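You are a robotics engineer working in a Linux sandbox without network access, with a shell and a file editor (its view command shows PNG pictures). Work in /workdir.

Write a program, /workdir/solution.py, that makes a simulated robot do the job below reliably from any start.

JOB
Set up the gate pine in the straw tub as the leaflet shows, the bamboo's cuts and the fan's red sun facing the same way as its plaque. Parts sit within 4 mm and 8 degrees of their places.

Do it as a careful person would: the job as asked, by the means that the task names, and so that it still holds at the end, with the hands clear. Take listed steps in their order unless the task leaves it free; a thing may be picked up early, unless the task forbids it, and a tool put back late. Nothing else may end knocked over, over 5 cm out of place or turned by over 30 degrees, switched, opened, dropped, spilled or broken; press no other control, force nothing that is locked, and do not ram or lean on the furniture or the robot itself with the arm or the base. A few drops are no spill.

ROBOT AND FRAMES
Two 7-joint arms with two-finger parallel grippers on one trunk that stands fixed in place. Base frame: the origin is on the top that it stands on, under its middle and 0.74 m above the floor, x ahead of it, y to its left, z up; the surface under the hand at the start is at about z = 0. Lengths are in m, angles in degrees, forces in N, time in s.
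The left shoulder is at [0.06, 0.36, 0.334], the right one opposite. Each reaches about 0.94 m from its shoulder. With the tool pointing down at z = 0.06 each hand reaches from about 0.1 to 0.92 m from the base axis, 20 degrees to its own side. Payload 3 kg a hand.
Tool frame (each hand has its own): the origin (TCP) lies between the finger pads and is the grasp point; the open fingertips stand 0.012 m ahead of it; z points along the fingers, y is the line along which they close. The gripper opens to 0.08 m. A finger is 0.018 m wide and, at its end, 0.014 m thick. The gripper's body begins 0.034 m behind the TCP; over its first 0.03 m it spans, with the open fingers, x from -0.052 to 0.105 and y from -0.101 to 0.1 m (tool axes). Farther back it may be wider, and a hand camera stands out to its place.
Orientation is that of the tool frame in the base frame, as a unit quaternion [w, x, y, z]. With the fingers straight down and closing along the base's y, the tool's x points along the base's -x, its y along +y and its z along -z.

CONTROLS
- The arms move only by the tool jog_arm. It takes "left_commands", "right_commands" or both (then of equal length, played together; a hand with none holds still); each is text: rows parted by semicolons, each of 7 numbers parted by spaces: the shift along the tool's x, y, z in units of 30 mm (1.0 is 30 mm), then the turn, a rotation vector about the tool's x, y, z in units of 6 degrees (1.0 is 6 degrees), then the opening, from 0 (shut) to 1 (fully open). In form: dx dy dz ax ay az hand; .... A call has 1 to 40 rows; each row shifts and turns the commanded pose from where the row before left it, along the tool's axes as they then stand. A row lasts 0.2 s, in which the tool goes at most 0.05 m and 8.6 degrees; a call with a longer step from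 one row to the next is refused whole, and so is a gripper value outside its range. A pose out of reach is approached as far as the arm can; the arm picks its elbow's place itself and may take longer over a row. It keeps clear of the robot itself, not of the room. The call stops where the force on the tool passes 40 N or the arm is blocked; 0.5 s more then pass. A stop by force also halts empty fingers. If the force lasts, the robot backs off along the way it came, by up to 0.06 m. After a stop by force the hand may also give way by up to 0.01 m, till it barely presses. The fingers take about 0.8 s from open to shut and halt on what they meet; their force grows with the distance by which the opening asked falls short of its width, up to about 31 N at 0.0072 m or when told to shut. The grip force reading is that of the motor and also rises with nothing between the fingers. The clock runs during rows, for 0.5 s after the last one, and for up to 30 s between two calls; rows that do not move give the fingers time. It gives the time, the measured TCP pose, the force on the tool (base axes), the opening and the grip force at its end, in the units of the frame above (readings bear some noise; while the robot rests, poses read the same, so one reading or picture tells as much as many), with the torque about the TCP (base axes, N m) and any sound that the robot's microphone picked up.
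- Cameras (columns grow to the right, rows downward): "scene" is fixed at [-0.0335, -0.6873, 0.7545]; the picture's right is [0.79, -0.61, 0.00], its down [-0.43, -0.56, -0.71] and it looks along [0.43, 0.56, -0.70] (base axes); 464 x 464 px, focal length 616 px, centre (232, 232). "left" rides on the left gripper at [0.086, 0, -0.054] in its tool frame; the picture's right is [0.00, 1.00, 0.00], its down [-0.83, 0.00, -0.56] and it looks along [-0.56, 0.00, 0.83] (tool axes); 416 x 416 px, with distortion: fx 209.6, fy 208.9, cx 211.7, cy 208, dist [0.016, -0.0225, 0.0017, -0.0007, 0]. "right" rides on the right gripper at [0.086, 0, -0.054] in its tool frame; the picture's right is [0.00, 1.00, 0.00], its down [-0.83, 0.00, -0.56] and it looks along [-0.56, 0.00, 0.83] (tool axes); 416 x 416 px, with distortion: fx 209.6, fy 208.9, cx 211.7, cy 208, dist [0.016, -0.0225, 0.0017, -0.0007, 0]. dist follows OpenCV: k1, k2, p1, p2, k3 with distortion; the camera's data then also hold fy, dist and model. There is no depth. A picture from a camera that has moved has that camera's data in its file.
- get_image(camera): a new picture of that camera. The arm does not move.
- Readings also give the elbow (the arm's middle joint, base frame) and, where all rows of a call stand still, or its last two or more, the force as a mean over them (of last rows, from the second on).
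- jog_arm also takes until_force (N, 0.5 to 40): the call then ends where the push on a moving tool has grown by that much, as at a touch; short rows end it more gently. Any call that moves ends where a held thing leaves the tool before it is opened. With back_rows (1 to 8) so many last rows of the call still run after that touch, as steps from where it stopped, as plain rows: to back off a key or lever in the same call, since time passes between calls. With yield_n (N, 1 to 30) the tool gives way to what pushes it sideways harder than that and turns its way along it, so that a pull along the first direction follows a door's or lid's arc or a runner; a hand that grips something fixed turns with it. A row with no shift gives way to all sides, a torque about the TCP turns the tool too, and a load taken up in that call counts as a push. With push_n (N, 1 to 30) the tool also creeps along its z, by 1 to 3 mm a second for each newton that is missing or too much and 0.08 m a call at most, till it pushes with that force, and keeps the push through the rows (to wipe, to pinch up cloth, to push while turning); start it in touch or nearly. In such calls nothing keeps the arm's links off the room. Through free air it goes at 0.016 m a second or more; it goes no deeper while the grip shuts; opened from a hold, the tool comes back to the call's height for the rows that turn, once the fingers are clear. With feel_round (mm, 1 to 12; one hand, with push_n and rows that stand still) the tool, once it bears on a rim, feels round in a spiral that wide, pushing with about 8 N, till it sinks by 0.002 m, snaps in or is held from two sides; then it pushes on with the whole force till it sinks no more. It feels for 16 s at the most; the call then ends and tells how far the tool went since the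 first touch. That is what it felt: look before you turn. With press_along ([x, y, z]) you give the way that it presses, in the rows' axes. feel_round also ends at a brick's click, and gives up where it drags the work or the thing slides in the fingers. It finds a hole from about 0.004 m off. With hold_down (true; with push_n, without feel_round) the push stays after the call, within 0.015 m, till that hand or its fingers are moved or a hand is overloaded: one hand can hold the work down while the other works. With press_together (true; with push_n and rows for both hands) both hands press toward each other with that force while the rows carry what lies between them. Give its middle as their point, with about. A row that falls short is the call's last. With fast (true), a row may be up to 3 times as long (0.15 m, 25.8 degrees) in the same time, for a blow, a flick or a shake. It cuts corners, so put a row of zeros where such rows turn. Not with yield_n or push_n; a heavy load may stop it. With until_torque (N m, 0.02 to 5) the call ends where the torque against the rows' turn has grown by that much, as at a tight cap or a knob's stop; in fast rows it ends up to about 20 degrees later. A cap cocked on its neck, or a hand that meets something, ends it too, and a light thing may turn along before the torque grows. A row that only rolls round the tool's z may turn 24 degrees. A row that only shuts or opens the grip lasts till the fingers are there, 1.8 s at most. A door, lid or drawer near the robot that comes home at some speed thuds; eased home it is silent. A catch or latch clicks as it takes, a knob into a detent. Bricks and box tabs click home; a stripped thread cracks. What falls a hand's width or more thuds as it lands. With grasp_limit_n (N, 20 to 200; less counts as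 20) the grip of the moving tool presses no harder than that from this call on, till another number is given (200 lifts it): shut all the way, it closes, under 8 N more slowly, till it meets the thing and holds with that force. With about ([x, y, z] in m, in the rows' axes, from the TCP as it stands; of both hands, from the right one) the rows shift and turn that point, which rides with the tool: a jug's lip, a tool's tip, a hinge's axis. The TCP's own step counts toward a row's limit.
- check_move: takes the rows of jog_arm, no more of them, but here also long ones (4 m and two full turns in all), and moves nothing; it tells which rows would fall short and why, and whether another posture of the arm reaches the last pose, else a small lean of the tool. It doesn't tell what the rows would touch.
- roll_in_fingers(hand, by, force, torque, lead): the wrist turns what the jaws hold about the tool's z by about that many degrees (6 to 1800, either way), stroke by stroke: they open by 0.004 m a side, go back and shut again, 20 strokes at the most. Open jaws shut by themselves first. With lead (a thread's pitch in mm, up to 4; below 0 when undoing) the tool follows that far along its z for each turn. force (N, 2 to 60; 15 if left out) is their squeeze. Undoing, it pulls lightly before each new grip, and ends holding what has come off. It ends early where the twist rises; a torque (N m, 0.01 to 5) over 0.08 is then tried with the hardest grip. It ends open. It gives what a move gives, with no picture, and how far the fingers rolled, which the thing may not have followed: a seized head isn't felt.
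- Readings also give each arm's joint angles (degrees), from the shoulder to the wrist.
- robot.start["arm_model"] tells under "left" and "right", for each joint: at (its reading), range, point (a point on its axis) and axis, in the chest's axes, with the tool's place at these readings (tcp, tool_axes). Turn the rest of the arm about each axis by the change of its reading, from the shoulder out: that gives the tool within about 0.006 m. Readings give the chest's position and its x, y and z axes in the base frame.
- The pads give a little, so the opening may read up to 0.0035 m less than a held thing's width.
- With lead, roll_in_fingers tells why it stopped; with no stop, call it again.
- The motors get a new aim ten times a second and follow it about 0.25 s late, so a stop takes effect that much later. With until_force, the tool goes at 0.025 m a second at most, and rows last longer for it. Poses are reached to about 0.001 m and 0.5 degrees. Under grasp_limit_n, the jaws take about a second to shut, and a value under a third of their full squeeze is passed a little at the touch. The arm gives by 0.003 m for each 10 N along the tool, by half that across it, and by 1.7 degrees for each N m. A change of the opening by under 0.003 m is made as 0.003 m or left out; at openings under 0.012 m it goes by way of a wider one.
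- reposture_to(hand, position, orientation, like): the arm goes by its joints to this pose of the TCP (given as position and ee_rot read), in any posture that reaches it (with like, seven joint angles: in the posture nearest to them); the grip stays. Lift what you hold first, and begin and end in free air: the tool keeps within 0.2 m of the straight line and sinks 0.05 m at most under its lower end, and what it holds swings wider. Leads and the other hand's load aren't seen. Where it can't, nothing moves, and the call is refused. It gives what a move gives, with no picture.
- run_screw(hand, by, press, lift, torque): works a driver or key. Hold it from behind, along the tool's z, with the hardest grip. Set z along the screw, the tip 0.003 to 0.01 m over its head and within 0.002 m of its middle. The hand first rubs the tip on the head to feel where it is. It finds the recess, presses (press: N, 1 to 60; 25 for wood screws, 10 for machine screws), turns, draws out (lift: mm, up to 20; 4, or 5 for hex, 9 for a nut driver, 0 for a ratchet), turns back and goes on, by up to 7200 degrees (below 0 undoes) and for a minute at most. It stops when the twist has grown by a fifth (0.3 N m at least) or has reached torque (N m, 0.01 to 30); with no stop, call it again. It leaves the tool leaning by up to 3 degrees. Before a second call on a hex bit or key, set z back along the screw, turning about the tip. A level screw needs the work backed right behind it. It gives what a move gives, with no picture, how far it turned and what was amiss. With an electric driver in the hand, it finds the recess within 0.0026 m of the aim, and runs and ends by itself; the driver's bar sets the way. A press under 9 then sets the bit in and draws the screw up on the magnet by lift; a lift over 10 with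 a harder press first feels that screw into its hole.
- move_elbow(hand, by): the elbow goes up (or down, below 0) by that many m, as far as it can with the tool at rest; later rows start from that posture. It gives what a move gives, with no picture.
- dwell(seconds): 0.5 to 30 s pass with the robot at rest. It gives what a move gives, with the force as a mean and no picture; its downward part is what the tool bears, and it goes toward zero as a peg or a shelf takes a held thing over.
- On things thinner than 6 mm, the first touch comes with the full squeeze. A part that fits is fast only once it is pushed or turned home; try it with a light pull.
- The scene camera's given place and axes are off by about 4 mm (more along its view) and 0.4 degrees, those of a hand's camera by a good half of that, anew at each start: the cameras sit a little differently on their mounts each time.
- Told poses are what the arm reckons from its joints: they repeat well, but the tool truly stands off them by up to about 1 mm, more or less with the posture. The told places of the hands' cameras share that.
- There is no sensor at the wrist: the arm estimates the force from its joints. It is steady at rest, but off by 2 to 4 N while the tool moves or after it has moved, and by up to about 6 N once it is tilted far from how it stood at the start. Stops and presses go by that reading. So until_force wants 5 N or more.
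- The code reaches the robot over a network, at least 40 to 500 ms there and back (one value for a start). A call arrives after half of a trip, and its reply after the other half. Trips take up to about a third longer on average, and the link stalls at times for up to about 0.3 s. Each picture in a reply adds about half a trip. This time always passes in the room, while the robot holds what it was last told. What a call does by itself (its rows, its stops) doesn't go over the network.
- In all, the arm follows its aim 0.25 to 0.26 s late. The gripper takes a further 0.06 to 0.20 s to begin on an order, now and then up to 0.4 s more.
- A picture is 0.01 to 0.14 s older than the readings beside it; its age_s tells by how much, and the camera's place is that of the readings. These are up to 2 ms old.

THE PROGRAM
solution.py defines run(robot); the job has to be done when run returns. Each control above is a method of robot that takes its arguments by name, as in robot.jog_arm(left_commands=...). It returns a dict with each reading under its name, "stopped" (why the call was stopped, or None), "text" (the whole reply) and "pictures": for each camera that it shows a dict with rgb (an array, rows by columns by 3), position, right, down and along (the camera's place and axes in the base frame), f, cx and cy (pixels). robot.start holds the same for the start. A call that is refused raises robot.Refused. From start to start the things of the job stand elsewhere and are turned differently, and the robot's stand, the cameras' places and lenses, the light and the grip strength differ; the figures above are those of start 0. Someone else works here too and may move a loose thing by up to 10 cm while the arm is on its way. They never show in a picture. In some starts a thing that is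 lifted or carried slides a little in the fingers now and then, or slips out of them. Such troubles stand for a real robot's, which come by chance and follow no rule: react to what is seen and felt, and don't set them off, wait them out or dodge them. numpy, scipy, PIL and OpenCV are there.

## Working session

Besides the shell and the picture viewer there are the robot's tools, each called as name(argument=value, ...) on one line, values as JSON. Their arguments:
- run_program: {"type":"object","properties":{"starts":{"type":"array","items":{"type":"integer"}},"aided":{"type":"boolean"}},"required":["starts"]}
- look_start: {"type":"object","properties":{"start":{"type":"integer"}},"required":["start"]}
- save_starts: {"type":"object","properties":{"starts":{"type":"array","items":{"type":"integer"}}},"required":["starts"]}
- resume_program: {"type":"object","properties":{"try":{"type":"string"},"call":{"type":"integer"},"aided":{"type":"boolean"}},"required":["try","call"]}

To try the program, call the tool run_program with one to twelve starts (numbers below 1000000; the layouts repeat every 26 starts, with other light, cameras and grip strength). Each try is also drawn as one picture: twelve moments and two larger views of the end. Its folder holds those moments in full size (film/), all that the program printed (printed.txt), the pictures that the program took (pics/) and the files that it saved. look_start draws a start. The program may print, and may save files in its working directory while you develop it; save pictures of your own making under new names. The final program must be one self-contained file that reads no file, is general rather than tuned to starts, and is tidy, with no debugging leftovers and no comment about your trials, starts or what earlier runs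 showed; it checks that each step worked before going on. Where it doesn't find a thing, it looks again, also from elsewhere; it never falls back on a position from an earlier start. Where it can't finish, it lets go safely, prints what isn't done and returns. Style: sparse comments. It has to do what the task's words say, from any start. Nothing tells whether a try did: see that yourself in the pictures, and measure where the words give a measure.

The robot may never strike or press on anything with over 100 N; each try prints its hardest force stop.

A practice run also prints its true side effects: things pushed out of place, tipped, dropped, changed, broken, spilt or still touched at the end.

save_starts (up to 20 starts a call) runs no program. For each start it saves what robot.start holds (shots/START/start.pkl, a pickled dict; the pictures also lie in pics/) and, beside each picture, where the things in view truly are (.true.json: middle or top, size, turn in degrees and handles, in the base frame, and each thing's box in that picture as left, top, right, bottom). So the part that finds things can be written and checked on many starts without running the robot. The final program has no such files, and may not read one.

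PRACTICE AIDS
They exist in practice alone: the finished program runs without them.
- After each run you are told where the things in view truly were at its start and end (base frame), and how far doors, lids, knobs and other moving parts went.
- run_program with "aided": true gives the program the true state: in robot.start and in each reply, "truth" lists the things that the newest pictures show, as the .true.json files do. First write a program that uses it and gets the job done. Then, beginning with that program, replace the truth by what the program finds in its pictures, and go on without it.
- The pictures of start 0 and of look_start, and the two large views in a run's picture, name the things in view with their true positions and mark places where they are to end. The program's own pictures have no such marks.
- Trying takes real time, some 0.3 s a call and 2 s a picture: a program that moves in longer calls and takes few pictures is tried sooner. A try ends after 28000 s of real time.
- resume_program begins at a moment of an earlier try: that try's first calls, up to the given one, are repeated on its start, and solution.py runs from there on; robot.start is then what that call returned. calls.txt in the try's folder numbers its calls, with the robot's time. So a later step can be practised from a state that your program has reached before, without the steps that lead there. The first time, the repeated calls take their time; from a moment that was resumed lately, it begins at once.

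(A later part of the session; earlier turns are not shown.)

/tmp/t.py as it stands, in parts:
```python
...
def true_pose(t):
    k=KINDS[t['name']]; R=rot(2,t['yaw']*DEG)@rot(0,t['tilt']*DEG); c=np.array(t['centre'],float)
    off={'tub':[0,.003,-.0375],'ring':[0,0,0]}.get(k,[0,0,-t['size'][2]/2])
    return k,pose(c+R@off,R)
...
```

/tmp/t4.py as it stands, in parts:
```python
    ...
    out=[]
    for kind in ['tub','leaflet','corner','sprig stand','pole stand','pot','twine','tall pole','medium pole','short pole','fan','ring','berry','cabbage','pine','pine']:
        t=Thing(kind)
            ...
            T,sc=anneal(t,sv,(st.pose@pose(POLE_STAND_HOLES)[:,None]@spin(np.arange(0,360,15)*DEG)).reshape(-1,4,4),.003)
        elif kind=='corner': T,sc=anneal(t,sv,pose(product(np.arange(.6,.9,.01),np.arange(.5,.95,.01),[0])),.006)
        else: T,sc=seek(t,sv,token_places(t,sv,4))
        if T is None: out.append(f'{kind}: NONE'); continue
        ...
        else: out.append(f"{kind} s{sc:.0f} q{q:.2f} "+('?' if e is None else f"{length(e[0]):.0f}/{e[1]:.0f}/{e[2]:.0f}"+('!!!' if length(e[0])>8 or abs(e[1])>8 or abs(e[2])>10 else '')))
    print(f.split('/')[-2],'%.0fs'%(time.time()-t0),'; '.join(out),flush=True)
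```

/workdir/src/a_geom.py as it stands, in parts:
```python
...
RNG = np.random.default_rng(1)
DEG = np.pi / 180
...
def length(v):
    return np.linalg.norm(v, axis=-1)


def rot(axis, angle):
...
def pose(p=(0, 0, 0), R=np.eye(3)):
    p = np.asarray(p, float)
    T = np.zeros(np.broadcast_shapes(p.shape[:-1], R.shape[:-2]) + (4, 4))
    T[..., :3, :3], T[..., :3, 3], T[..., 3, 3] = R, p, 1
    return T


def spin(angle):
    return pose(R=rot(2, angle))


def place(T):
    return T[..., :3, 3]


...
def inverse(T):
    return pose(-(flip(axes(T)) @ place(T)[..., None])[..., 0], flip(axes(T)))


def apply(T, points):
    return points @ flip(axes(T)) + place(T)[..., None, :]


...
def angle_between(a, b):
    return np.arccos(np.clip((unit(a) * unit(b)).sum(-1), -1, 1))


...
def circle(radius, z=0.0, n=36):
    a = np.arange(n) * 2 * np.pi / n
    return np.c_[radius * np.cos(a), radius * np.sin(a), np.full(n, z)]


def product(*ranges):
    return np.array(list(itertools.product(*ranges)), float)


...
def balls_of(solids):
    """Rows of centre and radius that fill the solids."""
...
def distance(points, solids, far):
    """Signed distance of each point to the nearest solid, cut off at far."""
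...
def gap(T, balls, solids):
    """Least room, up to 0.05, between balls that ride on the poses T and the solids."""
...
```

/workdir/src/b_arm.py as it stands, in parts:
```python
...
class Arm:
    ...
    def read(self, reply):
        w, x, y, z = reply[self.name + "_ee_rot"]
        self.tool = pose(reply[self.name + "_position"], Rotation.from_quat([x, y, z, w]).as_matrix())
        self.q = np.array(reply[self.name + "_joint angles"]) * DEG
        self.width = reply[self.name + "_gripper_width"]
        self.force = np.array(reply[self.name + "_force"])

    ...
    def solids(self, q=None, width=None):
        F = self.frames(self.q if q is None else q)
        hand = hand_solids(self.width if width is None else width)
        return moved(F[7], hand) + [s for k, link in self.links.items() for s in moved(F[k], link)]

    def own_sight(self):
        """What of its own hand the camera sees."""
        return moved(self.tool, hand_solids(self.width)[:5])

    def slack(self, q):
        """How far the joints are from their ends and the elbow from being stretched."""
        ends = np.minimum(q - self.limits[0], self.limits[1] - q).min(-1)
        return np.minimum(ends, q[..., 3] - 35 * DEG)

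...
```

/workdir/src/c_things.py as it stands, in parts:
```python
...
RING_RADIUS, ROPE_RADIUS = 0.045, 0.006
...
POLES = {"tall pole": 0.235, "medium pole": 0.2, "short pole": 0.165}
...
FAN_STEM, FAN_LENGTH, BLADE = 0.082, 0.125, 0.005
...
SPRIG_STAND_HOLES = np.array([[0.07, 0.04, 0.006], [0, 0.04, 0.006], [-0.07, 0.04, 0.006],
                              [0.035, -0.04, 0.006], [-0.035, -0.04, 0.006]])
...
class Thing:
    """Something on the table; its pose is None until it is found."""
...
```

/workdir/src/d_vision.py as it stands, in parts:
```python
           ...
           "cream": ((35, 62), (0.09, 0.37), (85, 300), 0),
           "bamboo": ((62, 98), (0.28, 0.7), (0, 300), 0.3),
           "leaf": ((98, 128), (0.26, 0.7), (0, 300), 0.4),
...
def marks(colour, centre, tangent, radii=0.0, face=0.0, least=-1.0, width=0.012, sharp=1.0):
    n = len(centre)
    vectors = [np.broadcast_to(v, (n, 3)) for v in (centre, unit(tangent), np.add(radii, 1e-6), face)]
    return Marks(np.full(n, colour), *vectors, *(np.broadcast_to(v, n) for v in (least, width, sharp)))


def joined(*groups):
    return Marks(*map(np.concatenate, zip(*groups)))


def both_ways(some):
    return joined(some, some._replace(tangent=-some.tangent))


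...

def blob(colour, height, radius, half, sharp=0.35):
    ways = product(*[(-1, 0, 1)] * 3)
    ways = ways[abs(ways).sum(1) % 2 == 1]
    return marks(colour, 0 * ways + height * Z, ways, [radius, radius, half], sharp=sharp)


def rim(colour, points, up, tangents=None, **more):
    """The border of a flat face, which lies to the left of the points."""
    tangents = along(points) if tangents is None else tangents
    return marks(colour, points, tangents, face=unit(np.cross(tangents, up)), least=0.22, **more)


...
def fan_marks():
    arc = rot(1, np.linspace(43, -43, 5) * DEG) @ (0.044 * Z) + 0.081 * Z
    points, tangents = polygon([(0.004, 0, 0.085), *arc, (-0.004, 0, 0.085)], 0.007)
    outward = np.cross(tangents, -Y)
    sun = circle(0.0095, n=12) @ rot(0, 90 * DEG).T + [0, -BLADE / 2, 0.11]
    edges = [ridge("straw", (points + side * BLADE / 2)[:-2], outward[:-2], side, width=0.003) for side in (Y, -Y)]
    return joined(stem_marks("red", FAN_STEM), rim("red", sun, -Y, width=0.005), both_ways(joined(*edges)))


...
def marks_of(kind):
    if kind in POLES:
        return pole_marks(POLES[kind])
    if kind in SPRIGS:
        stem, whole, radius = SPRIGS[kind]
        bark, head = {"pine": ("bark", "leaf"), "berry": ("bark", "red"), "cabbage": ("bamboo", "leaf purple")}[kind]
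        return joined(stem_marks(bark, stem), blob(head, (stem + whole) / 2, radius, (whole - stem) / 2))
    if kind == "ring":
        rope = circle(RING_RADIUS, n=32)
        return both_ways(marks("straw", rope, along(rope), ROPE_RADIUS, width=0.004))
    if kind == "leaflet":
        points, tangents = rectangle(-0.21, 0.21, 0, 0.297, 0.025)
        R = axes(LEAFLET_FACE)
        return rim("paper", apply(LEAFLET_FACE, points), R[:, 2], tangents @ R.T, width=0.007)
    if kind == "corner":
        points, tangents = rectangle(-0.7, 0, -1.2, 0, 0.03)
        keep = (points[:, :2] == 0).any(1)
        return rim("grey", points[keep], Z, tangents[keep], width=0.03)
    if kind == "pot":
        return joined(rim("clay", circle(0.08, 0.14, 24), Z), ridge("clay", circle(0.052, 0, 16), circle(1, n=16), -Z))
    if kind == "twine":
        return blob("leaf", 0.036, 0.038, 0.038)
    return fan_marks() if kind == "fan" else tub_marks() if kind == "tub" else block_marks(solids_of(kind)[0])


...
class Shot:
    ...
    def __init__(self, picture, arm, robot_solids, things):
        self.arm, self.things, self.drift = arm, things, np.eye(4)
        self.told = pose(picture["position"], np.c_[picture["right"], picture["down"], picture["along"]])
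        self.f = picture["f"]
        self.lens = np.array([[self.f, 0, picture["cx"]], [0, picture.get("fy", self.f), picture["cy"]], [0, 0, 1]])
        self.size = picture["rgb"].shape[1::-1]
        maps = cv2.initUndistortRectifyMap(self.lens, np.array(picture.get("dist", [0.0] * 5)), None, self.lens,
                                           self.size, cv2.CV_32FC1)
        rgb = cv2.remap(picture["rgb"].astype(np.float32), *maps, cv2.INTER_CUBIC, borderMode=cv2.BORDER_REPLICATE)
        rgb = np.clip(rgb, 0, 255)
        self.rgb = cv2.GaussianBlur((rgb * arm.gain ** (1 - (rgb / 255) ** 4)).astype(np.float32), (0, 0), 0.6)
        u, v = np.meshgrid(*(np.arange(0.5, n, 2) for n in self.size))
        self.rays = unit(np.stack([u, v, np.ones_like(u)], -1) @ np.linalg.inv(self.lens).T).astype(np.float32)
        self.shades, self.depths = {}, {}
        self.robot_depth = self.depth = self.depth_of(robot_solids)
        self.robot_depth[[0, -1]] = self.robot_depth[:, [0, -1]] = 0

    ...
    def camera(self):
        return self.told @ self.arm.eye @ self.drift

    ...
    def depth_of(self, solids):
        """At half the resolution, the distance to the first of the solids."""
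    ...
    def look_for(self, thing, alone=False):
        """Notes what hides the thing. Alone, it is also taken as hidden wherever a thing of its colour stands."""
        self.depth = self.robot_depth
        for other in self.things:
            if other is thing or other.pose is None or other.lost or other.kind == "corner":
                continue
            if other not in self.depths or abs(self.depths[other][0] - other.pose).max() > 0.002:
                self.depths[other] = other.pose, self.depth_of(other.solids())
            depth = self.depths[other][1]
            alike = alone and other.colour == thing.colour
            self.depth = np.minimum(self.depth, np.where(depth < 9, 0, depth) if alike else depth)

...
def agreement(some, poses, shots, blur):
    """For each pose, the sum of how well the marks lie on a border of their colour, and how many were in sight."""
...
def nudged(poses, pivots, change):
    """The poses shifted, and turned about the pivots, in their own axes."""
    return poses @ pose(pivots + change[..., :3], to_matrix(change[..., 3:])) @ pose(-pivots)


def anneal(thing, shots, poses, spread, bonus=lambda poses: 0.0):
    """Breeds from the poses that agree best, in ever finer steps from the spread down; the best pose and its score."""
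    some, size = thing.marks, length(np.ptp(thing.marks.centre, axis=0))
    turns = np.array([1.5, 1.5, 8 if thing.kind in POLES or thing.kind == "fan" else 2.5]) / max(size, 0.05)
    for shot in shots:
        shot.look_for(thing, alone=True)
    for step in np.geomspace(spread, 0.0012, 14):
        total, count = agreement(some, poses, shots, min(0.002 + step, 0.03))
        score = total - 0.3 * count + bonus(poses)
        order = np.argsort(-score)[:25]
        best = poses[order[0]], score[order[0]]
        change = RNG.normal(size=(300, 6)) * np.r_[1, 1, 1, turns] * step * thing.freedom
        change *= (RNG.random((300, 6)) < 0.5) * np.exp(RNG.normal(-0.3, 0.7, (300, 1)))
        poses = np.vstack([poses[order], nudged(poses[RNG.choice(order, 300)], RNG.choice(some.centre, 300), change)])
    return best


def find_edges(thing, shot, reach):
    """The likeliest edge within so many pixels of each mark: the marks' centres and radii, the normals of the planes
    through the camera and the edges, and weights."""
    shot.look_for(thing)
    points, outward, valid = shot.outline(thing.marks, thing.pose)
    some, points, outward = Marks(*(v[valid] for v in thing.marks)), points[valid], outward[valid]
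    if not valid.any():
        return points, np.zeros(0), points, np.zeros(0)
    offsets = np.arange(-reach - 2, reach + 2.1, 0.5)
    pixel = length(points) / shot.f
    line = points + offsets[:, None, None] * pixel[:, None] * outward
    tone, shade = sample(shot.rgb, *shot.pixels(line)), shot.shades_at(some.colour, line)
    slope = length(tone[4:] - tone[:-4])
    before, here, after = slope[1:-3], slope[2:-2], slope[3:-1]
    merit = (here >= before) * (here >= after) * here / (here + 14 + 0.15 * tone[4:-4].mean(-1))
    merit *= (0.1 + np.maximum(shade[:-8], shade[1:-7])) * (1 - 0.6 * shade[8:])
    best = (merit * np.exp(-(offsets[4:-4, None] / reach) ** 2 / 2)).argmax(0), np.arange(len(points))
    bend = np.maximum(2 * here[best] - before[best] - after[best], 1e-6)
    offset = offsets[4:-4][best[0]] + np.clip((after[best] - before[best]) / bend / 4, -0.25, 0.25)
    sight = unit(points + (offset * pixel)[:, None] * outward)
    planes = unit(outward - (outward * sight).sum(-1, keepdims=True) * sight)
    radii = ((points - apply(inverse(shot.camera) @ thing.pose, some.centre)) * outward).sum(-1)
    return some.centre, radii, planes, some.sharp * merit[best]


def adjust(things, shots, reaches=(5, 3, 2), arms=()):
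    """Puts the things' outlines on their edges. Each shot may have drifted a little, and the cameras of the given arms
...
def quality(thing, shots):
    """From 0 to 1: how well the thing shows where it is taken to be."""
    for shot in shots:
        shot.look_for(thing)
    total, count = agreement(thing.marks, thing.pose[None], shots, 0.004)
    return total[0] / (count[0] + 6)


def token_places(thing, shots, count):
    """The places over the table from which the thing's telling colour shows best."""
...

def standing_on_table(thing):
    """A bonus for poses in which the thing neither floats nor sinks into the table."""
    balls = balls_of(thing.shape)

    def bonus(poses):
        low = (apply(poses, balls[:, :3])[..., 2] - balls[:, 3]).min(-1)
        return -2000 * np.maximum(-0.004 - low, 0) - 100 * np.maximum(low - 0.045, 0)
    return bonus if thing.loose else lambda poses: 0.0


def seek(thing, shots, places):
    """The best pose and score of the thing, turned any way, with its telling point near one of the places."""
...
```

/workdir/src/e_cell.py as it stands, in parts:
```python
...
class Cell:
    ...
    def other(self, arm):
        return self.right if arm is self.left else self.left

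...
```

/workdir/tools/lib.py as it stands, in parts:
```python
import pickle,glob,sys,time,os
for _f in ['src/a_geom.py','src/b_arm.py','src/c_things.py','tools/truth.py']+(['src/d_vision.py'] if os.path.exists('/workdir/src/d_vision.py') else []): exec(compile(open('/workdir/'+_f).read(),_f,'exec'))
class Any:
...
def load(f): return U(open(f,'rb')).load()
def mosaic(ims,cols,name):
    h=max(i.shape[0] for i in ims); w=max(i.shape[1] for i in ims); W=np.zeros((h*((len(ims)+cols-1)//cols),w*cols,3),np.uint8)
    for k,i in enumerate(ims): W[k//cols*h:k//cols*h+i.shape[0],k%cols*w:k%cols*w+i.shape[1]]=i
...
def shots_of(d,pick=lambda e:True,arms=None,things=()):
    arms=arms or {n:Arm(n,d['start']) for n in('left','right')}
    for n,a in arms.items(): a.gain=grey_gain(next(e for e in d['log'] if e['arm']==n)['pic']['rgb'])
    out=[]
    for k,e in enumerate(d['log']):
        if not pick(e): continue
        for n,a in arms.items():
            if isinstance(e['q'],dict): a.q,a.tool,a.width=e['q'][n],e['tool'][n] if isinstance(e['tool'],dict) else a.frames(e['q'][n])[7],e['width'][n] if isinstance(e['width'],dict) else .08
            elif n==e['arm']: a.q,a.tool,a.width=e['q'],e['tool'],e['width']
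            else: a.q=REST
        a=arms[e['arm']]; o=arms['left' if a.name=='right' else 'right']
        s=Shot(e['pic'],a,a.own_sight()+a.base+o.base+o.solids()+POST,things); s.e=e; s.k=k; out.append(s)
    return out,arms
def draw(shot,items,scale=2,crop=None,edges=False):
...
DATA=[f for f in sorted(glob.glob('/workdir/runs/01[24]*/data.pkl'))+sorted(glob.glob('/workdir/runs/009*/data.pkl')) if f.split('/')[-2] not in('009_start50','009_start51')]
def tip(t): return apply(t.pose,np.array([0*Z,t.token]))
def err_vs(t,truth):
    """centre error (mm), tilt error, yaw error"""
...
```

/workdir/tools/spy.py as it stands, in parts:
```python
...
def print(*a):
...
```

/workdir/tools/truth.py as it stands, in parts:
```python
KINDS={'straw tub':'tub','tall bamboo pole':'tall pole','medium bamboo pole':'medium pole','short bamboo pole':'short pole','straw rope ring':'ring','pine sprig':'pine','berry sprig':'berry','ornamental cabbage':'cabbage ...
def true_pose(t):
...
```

View /workdir/view/a.png

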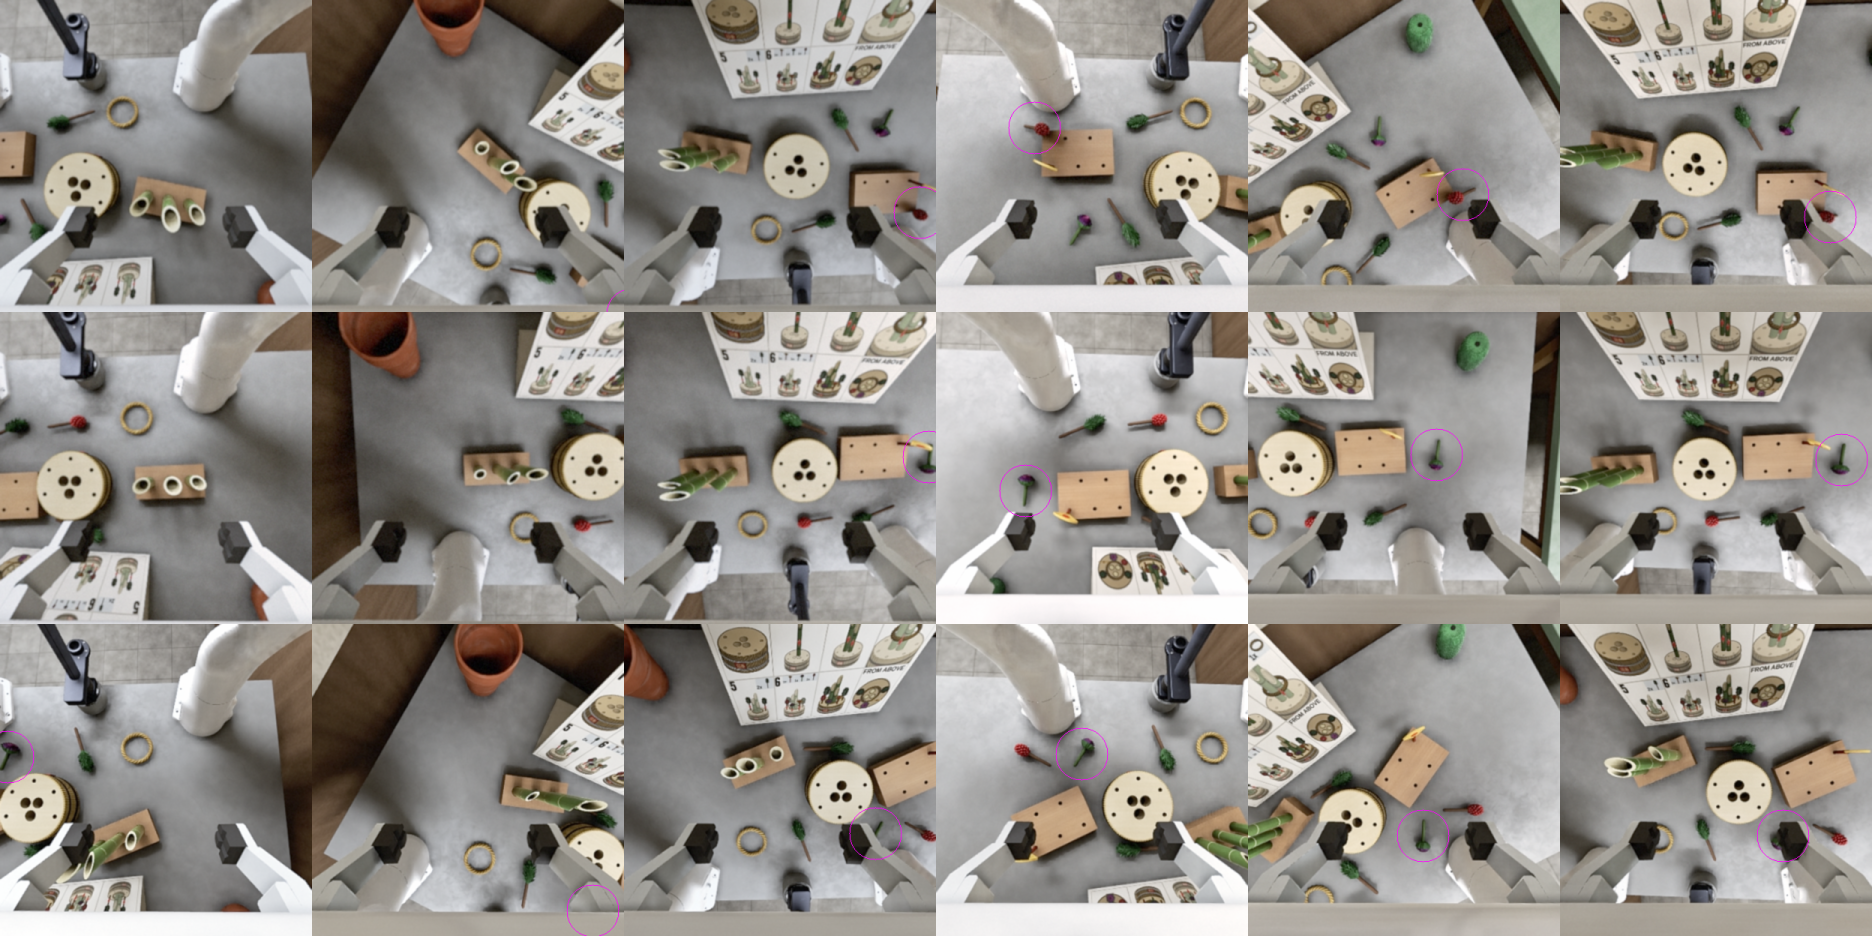

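```bash
cd /workdir && python3 - <<'E'
p='/workdir/src/d_vision.py'; s=open(p).read()
a=s.index('def anneal('); b=s.index('def find_edges(')
s=s[:a]+'''def scores(thing, poses, shots, blur):
    total, count = agreement(thing.marks, poses, shots, blur)
    return total - 0.3 * count


def anneal(thing, shots, poses, spread, bonus=lambda poses: 0.0):
    """Breeds from the poses that agree best, in ever finer steps from the spread down; the best pose and its score."""
    size = length(np.ptp(thing.marks.centre, axis=0))
    turns = np.array([1.5, 1.5, 6 if thing.kind in POLES or thing.kind == "fan" else 2.5]) / size
    for shot in shots:
        shot.look_for(thing, alone=True)
    for k, step in enumerate(np.geomspace(spread, 0.0012, 13)):
        score = scores(thing, poses, shots, 0.002 + step) + bonus(poses)
        order = np.argsort(-score)[:20]
        best = poses[order[0]], score[order[0]]
        change = RNG.normal(size=(220, 6)) * np.r_[1, 1, 1, turns] * step * thing.freedom
        change *= (RNG.random((220, 6)) < 0.5) * np.exp(RNG.normal(-0.3, 0.7, (220, 1)))
        poses = np.vstack([poses[order], nudged(poses[RNG.choice(order, 220)], RNG.choice(thing.marks.centre, 220), change)])
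        if k % 3 == 2 and not thing.round:
            poses = np.vstack([poses, best[0] @ spin(np.arange(4, 360, 4) * DEG)])
    return best


'''+s[b:]
a=s.index('def standing_on_table(')
s=s[:a]+'''def seek(thing, shots, solids):
    """The best pose and score of the thing anywhere on the table, turned any way and clear of the solids."""
    balls = balls_of(thing.shape)[::2]

    def resting(poses):
        if not thing.loose:
            return np.zeros(len(poses))
        low = (apply(poses, balls[:, :3])[..., 2] - balls[:, 3]).min(-1)
        sunk = -np.minimum(low, gap(poses, balls, solids))
        return -2000 * np.maximum(sunk - 0.004, 0) - 300 * np.maximum(low - 0.08, 0) - 100 * np.maximum(low - 0.004, 0)

    best, n = (None, 0.0), 4000
    for point in token_places(thing, shots, 5 if thing.loose else 3):
        R = rot(2, RNG.uniform(-np.pi, np.pi, n))
        scatter = RNG.normal(size=(n, 3)) * [1, 1, 0] * (0.1 if thing.kind == "leaflet" else 0.04)
        if thing.loose:
            level = (thing.kind != "ring") * np.pi / 2 + RNG.normal(0, 0.1, n)
            R = R @ rot(0, np.where(RNG.random(n) < 0.3, level, np.arccos(RNG.uniform(-1, 1, n)))) @ rot(2, RNG.uniform(0, 7, n))
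            scatter = RNG.normal(size=(n, 3)) * ([0.02, 0.02, 0.004] if thing.kind in POLES else 0.004)
        seeds = pose(point + scatter, R) @ pose(-thing.token)
        seeds = seeds[np.argsort(-resting(seeds).clip(max=-2), kind="stable")[:1200]]
        best = max(best, anneal(thing, shots, seeds, 0.006 if thing.loose else 0.015, resting), key=lambda b: b[1])
    return best


def departure(thing, poses, start):
    """How far the thing's outline gets from where it is at the start pose."""
    if thing.kind == "ring":
        return length(place(poses) - place(start)) + RING_RADIUS * length(poses[..., :3, 2] - start[:3, 2])
    points = thing.marks.centre[::7] * ([0, 0, 1] if thing.round else 1)
    return length(apply(poses, points) - apply(start, points)).max(-1)


def refit(thing, shots, seeds=np.zeros((0, 4, 4))):
    """Looks for the thing near where it is taken to be, and near the seeds."""
    start = thing.pose
    change = RNG.normal(size=(300, 6)) * np.repeat([0.003, 0.04], 3) * thing.freedom
    seeds = np.vstack([start[None], nudged(start, thing.token, change), seeds])
    thing.pose = anneal(thing, shots, seeds, 0.004,
                        lambda poses: -1.5 * np.log(1 + (departure(thing, poses, start) / 0.004) ** 2))[0]


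def slips(part, tool, n=1500):
    """Poses that a held part may have taken between the fingers."""
    change = RNG.normal(size=(n, 6)) * [0.009, 0.002, 0.009, 0.2, 0.45, 0.3] * (RNG.random((n, 6)) < 0.45)
    poses = nudged(tool, 0 * Z, change) @ inverse(tool) @ part.pose
    return poses @ pose(RNG.normal(0, 0.012, (n, 1)) * (RNG.random((n, 1)) < 0.3) * Z)


'''
s=s.replace("alike = alone and other.colour == thing.colour","alike = alone and thing.colour.startswith(other.colour)")
s=s.replace('''        self.robot_depth = self.depth = self.depth_of(robot_solids)''','''        apart = [s for s in robot_solids if distance(self.eye, [s], 0.02) > 0.005]
        self.robot_depth = self.depth = self.depth_of(apart)''')
s=s.replace('return blob("leaf", 0.036, 0.038, 0.038)','return blob("leaf", 0.04, 0.036, 0.04)')
open(p,'w').write(s)
p='/workdir/src/b_arm.py'; s=open(p).read()
a=s.index('    def own_sight'); b=s.index('    def slack')
s=s[:a]+s[b:]
open(p,'w').write(s)
E
sed -i 's/a.own_sight()/a.solids()/' tools/lib.py /tmp/t4.py
python3 - <<'E'
p='/tmp/t4.py'; s=open(p).read()
s=s.replace("'berry','cabbage','pine','pine']","'pine','pine','berry','cabbage']").replace("seek(t,sv,token_places(t,sv,4))","seek(t,sv,[s for x in things if x.kind!='corner' for s in x.solids()])")
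s=s.replace("        elif kind=='corner'","""        elif kind=='fan':
            st=[x for x in things if x.kind=='sprig stand'][0]
            T,sc=anneal(t,sv,(st.pose@pose(np.r_[SPRIG_STAND_HOLES,SPRIG_STAND_HOLES*[-1,-1,1]])[:,None]@spin(np.arange(0,360,15)*DEG)).reshape(-1,4,4),.003)
        elif kind=='corner'""")
s=s.replace("'; '.join(out)","'; '.join(o for o in out if '!!' in o or 'NONE' in o or o.split()[0] in('berry','cabbage','fan'))")
open(p,'w').write(s)
E
export OMP_NUM_THREADS=1 OPENBLAS_NUM_THREADS=1; python3 /tmp/t4.py 0 > /tmp/o0 2>&1 & python3 /tmp/t4.py 1 > /tmp/o1 2>&1; wait; cat /tmp/o0 /tmp/o1
```

```text
src/d_vision.py:305: RuntimeWarning: divide by zero encountered in divide
  turns = np.array([1.5, 1.5, 6 if thing.kind in POLES or thing.kind == "fan" else 2.5]) / size
src/d_vision.py:312: RuntimeWarning: invalid value encountered in multiply
  change = RNG.normal(size=(220, 6)) * np.r_[1, 1, 1, turns] * step * thing.freedom
src/d_vision.py:313: RuntimeWarning: invalid value encountered in multiply
  change *= (RNG.random((220, 6)) < 0.5) * np.exp(RNG.normal(-0.3, 0.7, (220, 1)))
src/d_vision.py:254: RuntimeWarning: invalid value encountered in cast
  u, v = (np.clip(c / 2, 0, n - 1).astype(int) for c, n in zip(self.pixels(seen), self.depth.shape[::-1]))
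Traceback (most recent call last):
  File "/tmp/t4.py", line 20, in <module>
    else: T,sc=seek(t,sv,[s for x in things if x.kind!='corner' for s in x.solids()])
               ~~~~^^^^^^^^^^^^^^^^^^^^^^^^^^^^^^^^^^^^^^^^^^^^^^^^^^^^^^^^^^^^^^^^^^
  File "src/d_vision.py", line 431, in seek
    best = max(best, anneal(thing, shots, seeds, 0.006 if thing.loose else 0.015, resting), key=lambda b: b[1])
                     ~~~~~~^^^^^^^^^^^^^^^^^^^^^^^^^^^^^^^^^^^^^^^^^^^^^^^^^^^^^^^^^^^^^^^
  File "src/d_vision.py", line 309, in anneal
    score = scores(thing, poses, shots, 0.002 + step) + bonus(poses)
            ~~~~~~^^^^^^^^^^^^^^^^^^^^^^^^^^^^^^^^^^^
  File "src/d_vision.py", line 298, in scores
    total, count = agreement(thing.marks, poses, shots, blur)
                   ~~~~~~~~~^^^^^^^^^^^^^^^^^^^^^^^^^^^^^^^^^
  File "src/d_vision.py", line 283, in agreement
    points, outward, valid = shot.outline(some, poses)
                             ~~~~~~~~~~~~^^^^^^^^^^^^^
  File "src/d_vision.py", line 272, in outline
    valid = ((outward * face).sum(-1) > some.least) & self.shows(points)
                                                      ~~~~~~~~~~^^^^^^^^
  File "src/d_vision.py", line 255, in shows
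    return (length(seen) < self.depth[v, u] + 0.002) & (seen[..., 2] > 0.02)
                           ~~~~~~~~~~^^^^^^
IndexError: index -9223372036854775808 is out of bounds for axis 0 with size 208
src/d_vision.py:305: RuntimeWarning: divide by zero encountered in divide
  turns = np.array([1.5, 1.5, 6 if thing.kind in POLES or thing.kind == "fan" else 2.5]) / size
src/d_vision.py:312: RuntimeWarning: invalid value encountered in multiply
  change = RNG.normal(size=(220, 6)) * np.r_[1, 1, 1, turns] * step * thing.freedom
src/d_vision.py:313: RuntimeWarning: invalid value encountered in multiply
  change *= (RNG.random((220, 6)) < 0.5) * np.exp(RNG.normal(-0.3, 0.7, (220, 1)))
src/d_vision.py:254: RuntimeWarning: invalid value encountered in cast
  u, v = (np.clip(c / 2, 0, n - 1).astype(int) for c, n in zip(self.pixels(seen), self.depth.shape[::-1]))
Traceback (most recent call last):
  File "/tmp/t4.py", line 20, in <module>
    else: T,sc=seek(t,sv,[s for x in things if x.kind!='corner' for s in x.solids()])
               ~~~~^^^^^^^^^^^^^^^^^^^^^^^^^^^^^^^^^^^^^^^^^^^^^^^^^^^^^^^^^^^^^^^^^^
  File "src/d_vision.py", line 431, in seek
    best = max(best, anneal(thing, shots, seeds, 0.006 if thing.loose else 0.015, resting), key=lambda b: b[1])
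                     ~~~~~~^^^^^^^^^^^^^^^^^^^^^^^^^^^^^^^^^^^^^^^^^^^^^^^^^^^^^^^^^^^^^^^
  File "src/d_vision.py", line 309, in anneal
    score = scores(thing, poses, shots, 0.002 + step) + bonus(poses)
            ~~~~~~^^^^^^^^^^^^^^^^^^^^^^^^^^^^^^^^^^^
  File "src/d_vision.py", line 298, in scores
    total, count = agreement(thing.marks, poses, shots, blur)
                   ~~~~~~~~~^^^^^^^^^^^^^^^^^^^^^^^^^^^^^^^^^
  File "src/d_vision.py", line 283, in agreement
    points, outward, valid = shot.outline(some, poses)
                             ~~~~~~~~~~~~^^^^^^^^^^^^^
  File "src/d_vision.py", line 272, in outline
    valid = ((outward * face).sum(-1) > some.least) & self.shows(points)
                                                      ~~~~~~~~~~^^^^^^^^
  File "src/d_vision.py", line 255, in shows
    return (length(seen) < self.depth[v, u] + 0.002) & (seen[..., 2] > 0.02)
                           ~~~~~~~~~~^^^^^^
IndexError: index -9223372036854775808 is out of bounds for axis 0 with size 208
```

```bash
cd /workdir && sed -i 's/    size = length(np.ptp(thing.marks.centre, axis=0))/    size = max(length(np.ptp(thing.marks.centre, axis=0)), 0.05)/' src/d_vision.py && grep -c "" src/d_vision.py && grep "^def \|^class " src/d_vision.py | sort | uniq -d; export OMP_NUM_THREADS=1 OPENBLAS_NUM_THREADS=1; python3 /tmp/t4.py 0 > /tmp/o0 2>&1 & python3 /tmp/t4.py 1 > /tmp/o1 2>&1; wait; cat /tmp/o0 /tmp/o1 | cut -c1-400
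```

```text
458
012_start56 19s fan s24 q0.36 9/2/0!!!; berry s28 q0.46 74/53/0!!!; cabbage s92 q0.74 2/-1/0
014_start53 19s fan s23 q0.38 8/6/-0; berry s148 q0.89 1/-0/0; cabbage s87 q0.59 5/-3/0
014_start64 20s twine s13 q0.56 10/0/0!!!; fan s39 q0.51 4/1/-180!!!; ring s215 q0.73 5/11/0!!!; berry s112 q0.78 4/-0/0; cabbage s84 q0.79 2/-1/0
009_start33 19s twine s18 q0.57 12/0/0!!!; tall pole s32 q0.42 56/1/-137!!!; medium pole s24 q0.51 59/1/14!!!; short pole s30 q0.61 6/3/14!!!; fan s16 q0.36 3/1/0; berry s49 q0.56 1/-2/0; cabbage s127 q0.72 2/-1/0
009_start37 21s twine s14 q0.52 13/0/0!!!; fan s30 q0.49 2/1/-180!!!; ring s183 q0.84 2/9/0!!!; berry s138 q0.84 1/-0/0; cabbage s98 q0.67 2/-1/0
009_start42 19s twine s14 q0.61 16/0/0!!!; fan s40 q0.54 3/0/-180!!!; ring s196 q0.82 3/10/0!!!; berry s115 q0.89 3/2/0; cabbage s83 q0.81 2/-0/0
009_start49 19s fan s25 q0.39 7/3/0; berry s159 q0.84 1/0/0; cabbage s128 q0.78 2/1/0
014_start52 19s fan s27 q0.39 4/2/180!!!; berry s156 q0.88 1/1/0; cabbage s130 q0.70 4/-7/0
014_start59 19s twine s15 q0.54 13/0/0!!!; fan s12 q0.38 1/2/0; berry s105 q0.76 3/1/0; cabbage s131 q0.75 1/-1/0
009_start30 20s twine s14 q0.44 18/0/0!!!; fan s31 q0.46 5/2/-1; berry s29 q0.46 72/52/0!!!; cabbage s125 q0.83 2/-1/0
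009_start35 19s fan s71 q0.57 3/0/-179!!!; berry s150 q0.84 4/-1/0; cabbage s57 q0.53 3/0/0
009_start39 20s twine s13 q0.54 14/0/0!!!; fan s41 q0.52 2/1/-179!!!; ring s189 q0.81 4/9/0!!!; berry s151 q0.92 1/0/0; cabbage s120 q0.72 1/-0/0
009_start46 21s tall pole s28 q0.39 7/2/-40!!!; short pole s32 q0.46 11/1/11!!!; fan s32 q0.53 6/2/1; ring s113 q0.76 4/13/0!!!; berry s134 q0.84 5/-0/0; cabbage s102 q0.79 3/-1/0
```

```bash
cd /workdir && python3 - <<'E'
p='/workdir/src/d_vision.py'; s=open(p).read()
s=s.replace('''    sun = circle(0.0095, n=12) @ rot(0, 90 * DEG).T + [0, -BLADE / 2, 0.11]
''','''    sun = circle(0.0095, n=24) @ rot(0, 90 * DEG).T + [0, -BLADE / 2, 0.11]
    faces = rim("red", sun, -Y, width=0.005), rim("straw", sun * [-0.6, -1, 1], Y, width=0.003, sharp=0.0)
''').replace('''rim("red", sun, -Y, width=0.005), both_ways(joined(*edges)))''','''*faces, both_ways(joined(*edges)))''')
s=s.replace('return blob("leaf", 0.04, 0.036, 0.04)','return joined(*(blob("leaf", z, 0.036, 0.022) for z in (0.022, 0.052)))')
open(p,'w').write(s)
E
cat > /tmp/t6.py <<'E'
exec(open('/workdir/tools/lib.py').read())
ims=[]
def setup(d):
    things=[]; S,arms=shots_of(d,things=things); C=[s for s in S if s.e['tag'] in('cal','tub')]
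    tub=Thing('tub',[true_pose(x)[1] for x in C[-1].e['truth'] if x['name']=='straw tub'][0]); adjust([tub],C,(8,4,2,2),list(arms.values())); return S,things,tub
for f in DATA[5:][int(sys.argv[1])::2]:
    d=load(f); S,things,tub=setup(d); out=[]
    for a,b in zip(S,S[1:]):
        kind=a.e['tag']
        if kind!=b.e['tag'] or kind in('survey','tub') or a.e['arm']!=b.e['arm']: continue
        things[:]=[Thing(*true_pose(x)) for x in b.e['truth']]
        c=[t for t in things if t.kind==kind]; t=min(c,key=lambda t:angle_between(place(t.pose)-a.eye,a.camera[:3,2])+angle_between(place(t.pose)-b.eye,b.camera[:3,2]))
        t.pose=nudged(t.pose,t.token,RNG.normal(size=6)*np.repeat([.003,.05],3)*t.freedom); t0=time.time()
        refit(t,[a,b]); e0=err_vs(t,b.e['truth']); D=adjust([t],[a,b])[0]; e=err_vs(t,b.e['truth'])
        out.append(f"{kind[:4]} {length(e0[0]):.1f}>{e[0].round(1)}/{e[1]:.1f}/{e[2]:.0f} q{quality(t,[a]):.2f},{quality(t,[b]):.2f}")
        if len(ims)<24: ims+=[draw(s,[(t,t.pose,(0,255,255))],2,300) for s in(a,b)]
    print(f.split('/')[-2],'; '.join(out),flush=True)
mosaic(ims[:24],6,'ab'[int(sys.argv[1])])
E
export OMP_NUM_THREADS=1 OPENBLAS_NUM_THREADS=1; python3 /tmp/t6.py 0 > /tmp/o0 2>&1 & python3 /tmp/t6.py 1 > /tmp/o1 2>&1; wait; cat /tmp/o0 /tmp/o1 | cut -c1-600
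```

```text
009_start30 tall 3.6>[0.6 1.4 2.3]/1.1/1 q0.55,0.44; ring 1.5>[ 0.5  0.  -0.3]/0.1/0 q0.91,0.90; pine 2.4>[ 0.5 -0.8  0.7]/0.1/0 q0.77,0.70; pine 1.9>[-0.7 -1.6 -0.6]/-0.1/0 q0.85,0.81; berr 10.9>[7.2 1.2 6.5]/-7.2/0 q0.29,0.19; cabb 1.9>[-0.3 -0.9  1.4]/-1.1/0 q0.76,0.83; fan 2.7>[ 0.3 -1.8 -0.7]/0.7/-1 q0.64,0.48
009_start35 tall 8.8>[-1.7  0.3  1.1]/0.2/-0 q0.45,0.58; ring 1.0>[-1.6  0.4 -0.9]/0.6/0 q0.89,0.87; pine 1.3>[-1.9 -0.5  0.5]/0.3/0 q0.81,0.61; berr 2.3>[-1.4  0.5 -0.6]/0.3/0 q0.80,0.83; cabb 1.0>[-1.2 -0.7  1.1]/0.3/0 q0.80,0.80; pine 1.4>[-1.3  0.4 -0.8]/0.7/0 q0.80,0.77; fan 3.8>[-1.9  2.  -1.8]/0.3/-0 q0.49,0.72
009_start39 tall 6.0>[1.1 1.2 1.2]/0.7/1 q0.43,0.53; ring 1.6>[-1.6  1.2 -0.3]/2.1/0 q0.89,0.75; berr 1.8>[-0.6  0.4 -0.6]/0.6/0 q0.80,0.86; pine 2.0>[-0.1 -1.  -7.5]/5.9/0 q0.66,0.76; pine 8.1>[ 1.9  4.8 -8.1]/2.9/0 q0.00,0.83; pine 2.2>[ 0.   2.  -1.2]/0.1/0 q0.76,0.72; cabb 7.5>[-7.5  0.7  0.1]/-28.2/0 q0.56,0.16; fan 3.1>[ 0.6  0.1 -2.2]/1.0/-0 q0.67,0.55
009_start46 tall 1.8>[-1.6  1.  -0.4]/0.3/1 q0.52,0.38; ring 3.5>[-2.6  2.  -4.3]/0.6/0 q0.83,0.84; pine 2.3>[-0.9 -1.4 -2.8]/0.5/0 q0.72,0.75; pine 1.6>[-0.2  0.4 -0.8]/0.3/0 q0.76,0.77; berr 2.0>[ 0.5  1.  -0.4]/-0.1/0 q0.85,0.83; cabb 1.1>[-0.2  1.1  0.9]/0.4/0 q0.80,0.84; fan 2.8>[ 1.  -0.1 -1.6]/1.7/1 q0.48,0.65
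009_start33 tall 7.1>[0.6 1.1 2.2]/0.6/2 q0.66,0.53; ring 1.4>[0.2 1.6 0.3]/0.5/0 q0.89,0.90; pine 10.9>[-10.2  -1.5   0.4]/5.4/0 q0.35,0.35; berr 2.8>[0.1 1.5 0.3]/-0.1/0 q0.81,0.62; pine 3.1>[ 1.1  0.1 -1.3]/0.4/0 q0.73,0.75; cabb 2.1>[ 1.1 -0.8 -1. ]/0.1/0 q0.81,0.80; fan 1.9>[ 0.8  0.3 -1.2]/1.0/0 q0.44,0.61
009_start37 tall 3.8>[1.  1.7 1.2]/1.1/1 q0.53,0.44; ring 2.4>[1.3 0.4 0.2]/0.8/0 q0.88,0.86; pine 3.1>[-0.2 -1.3 -2. ]/0.8/0 q0.88,0.79; pine 1.6>[-0.5 -0.7 -0.1]/4.7/0 q0.78,0.00; pine 3.4>[ 0.2 -0.8 -1.8]/2.0/0 q0.80,0.70; berr 0.7>[ 0.  -1.1 -0.4]/0.2/0 q0.86,0.87; cabb 1.4>[ 0.  -1.6 -2.2]/0.6/0 q0.60,0.69; fan 2.7>[-0.3 -1.5 -1.3]/3.0/6 q0.54,0.59
009_start42 tall 2.1>[ 1.6 -0.4  1.4]/0.1/1 q0.64,0.48; ring 2.1>[ 1.1  1.2 -1.5]/1.0/0 q0.88,0.90; pine 2.5>[-0.7 -0.4  0. ]/0.1/0 q0.76,0.78; pine 3.0>[-1.6 -1.2  0.5]/-1.1/0 q0.80,0.00; pine 3.6>[-2.  -0.5 -3.2]/2.0/0 q0.71,0.67; berr 52.1>[19.6 52.1 -9.7]/20.3/0 q0.60,0.36; cabb 1.4>[-0.8 -0.1  0.9]/0.2/0 q0.84,0.75; fan 4.1>[-0.2  0.  -3.1]/1.3/-0 q0.64,0.49
009_start49 tall 1.1>[ 0.5  0.7 -0.3]/0.9/2 q0.56,0.61; ring 1.9>[ 0.7  1.5 -0.2]/0.3/0 q0.83,0.90; pine 39.5>[-30.   -7.6 -24.6]/-1.7/0 q0.02,0.04; pine 6.1>[-1.8 -1.3 -3.2]/0.4/0 q0.16,0.80; pine 0.5>[-0.5  0.5 -1.1]/1.1/0 q0.77,0.73; berr 1.1>[-0.4 -1.   0.3]/-0.2/0 q0.86,0.83; cabb 2.6>[-1.9 -0.4  0.5]/-0.7/0 q0.80,0.84; fan 3.3>[-1.3  0.4 -3.2]/1.7/4 q0.54,0.58
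```

View /workdir/view/a.png

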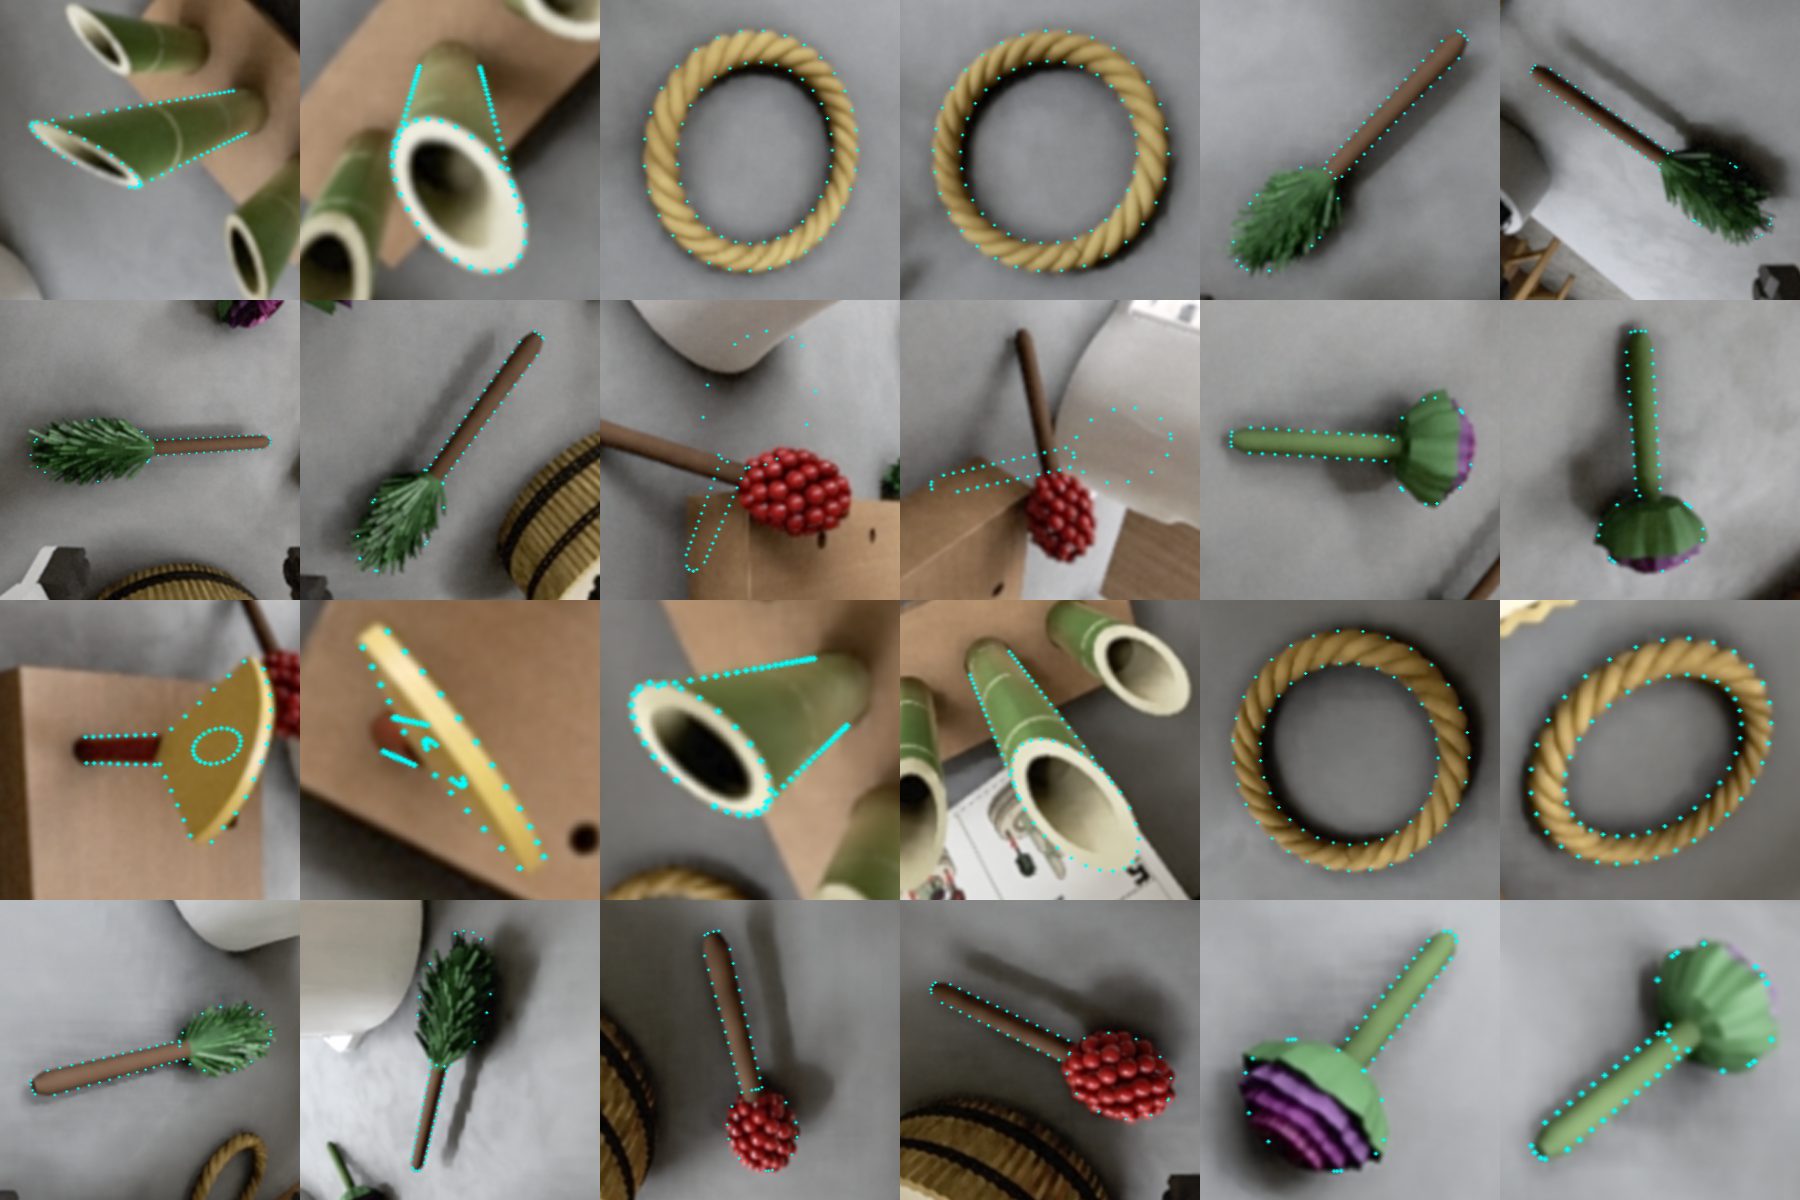

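```bash
cd /workdir && python3 - <<'E'
p='/workdir/src/d_vision.py'; s=open(p).read()
s=s.replace('''    ways = product(*[(-1, 0, 1)] * 3)
    ways = ways[abs(ways).sum(1) % 2 == 1]
''','''    k = np.arange(30)
    ways = rot(2, 2.4 * k) @ rot(1, np.arccos(1 - (k + 0.5) / 15)) @ Z
''').replace('"bamboo": ((62, 98)','"bamboo": ((58, 98)').replace("sharp=0.35","sharp=0.25")
open(p,'w').write(s)
E
cat >> tools/lib.py <<'E'
def setup(d):
    things=[]; S,arms=shots_of(d,things=things); C=[s for s in S if s.e['tag'] in('cal','tub')]
    tub=Thing('tub',[true_pose(x)[1] for x in C[-1].e['truth'] if x['name']=='straw tub'][0]); adjust([tub],C,(8,4,2,2),list(arms.values())); return S,things,tub
E
cat > /tmp/t7.py <<'E'
exec(open('/workdir/tools/lib.py').read())
d=load('/workdir/runs/009_start30/data.pkl'); S,things,tub=setup(d)
things[:]=[Thing(*true_pose(x)) for x in S[5].e['truth'] if x['name']!='berry sprig']; t=Thing('berry'); sol=[s for x in things for s in x.solids()]
C=[s for s in S if s.e['tag']=='berry']
t.pose,sc=seek(t,C,sol); adjust([t],C); print(sc,quality(t,C),err_vs(t,S[5].e['truth']),tip(t),gap(t.pose,balls_of(t.shape),sol)); T=t.pose
print([ (agreement(t.marks,T[None],[s],.004)) for s in S[:6] if not s.look_for(t,True)]); print(np.round(token_places(t,S[:6],5),3))
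t.pose,sc=seek(t,S[:6],sol); print(sc,tip(t))
mosaic([draw(s,[(t,T,(0,255,255)),(t,t.pose,(255,255,0))],4,400) for s in S[2:6]],4,'a')
E
python3 /tmp/t7.py
```

```text
73.73692321777344 0.8943763611808656 (array([-0.6343329 , -1.3012335 , -0.32228281]), np.float64(-0.15293399136352548), 0) [[ 0.17679942 -0.43893731  0.0019942 ]
 [ 0.20516459 -0.36686102  0.06284382]] -0.0011702560186386095
[(array([0.], dtype=float32), array([0.])), (array([0.], dtype=float32), array([0.])), (array([16.591278], dtype=float32), array([60.])), (array([37.323753], dtype=float32), array([60.])), (array([51.531296], dtype=float32), array([60.])), (array([27.477272], dtype=float32), array([56.]))]
[[ 0.21  -0.36   0.066]
 [ 0.189 -0.388  0.03 ]
 [ 0.231 -0.346  0.114]
 [ 0.595 -0.136  0.054]
 [ 0.161 -0.423  0.006]]
68.49430236816407 [[ 0.17870773 -0.43577439  0.00352626]
 [ 0.20751317 -0.36529203  0.06601412]]
```

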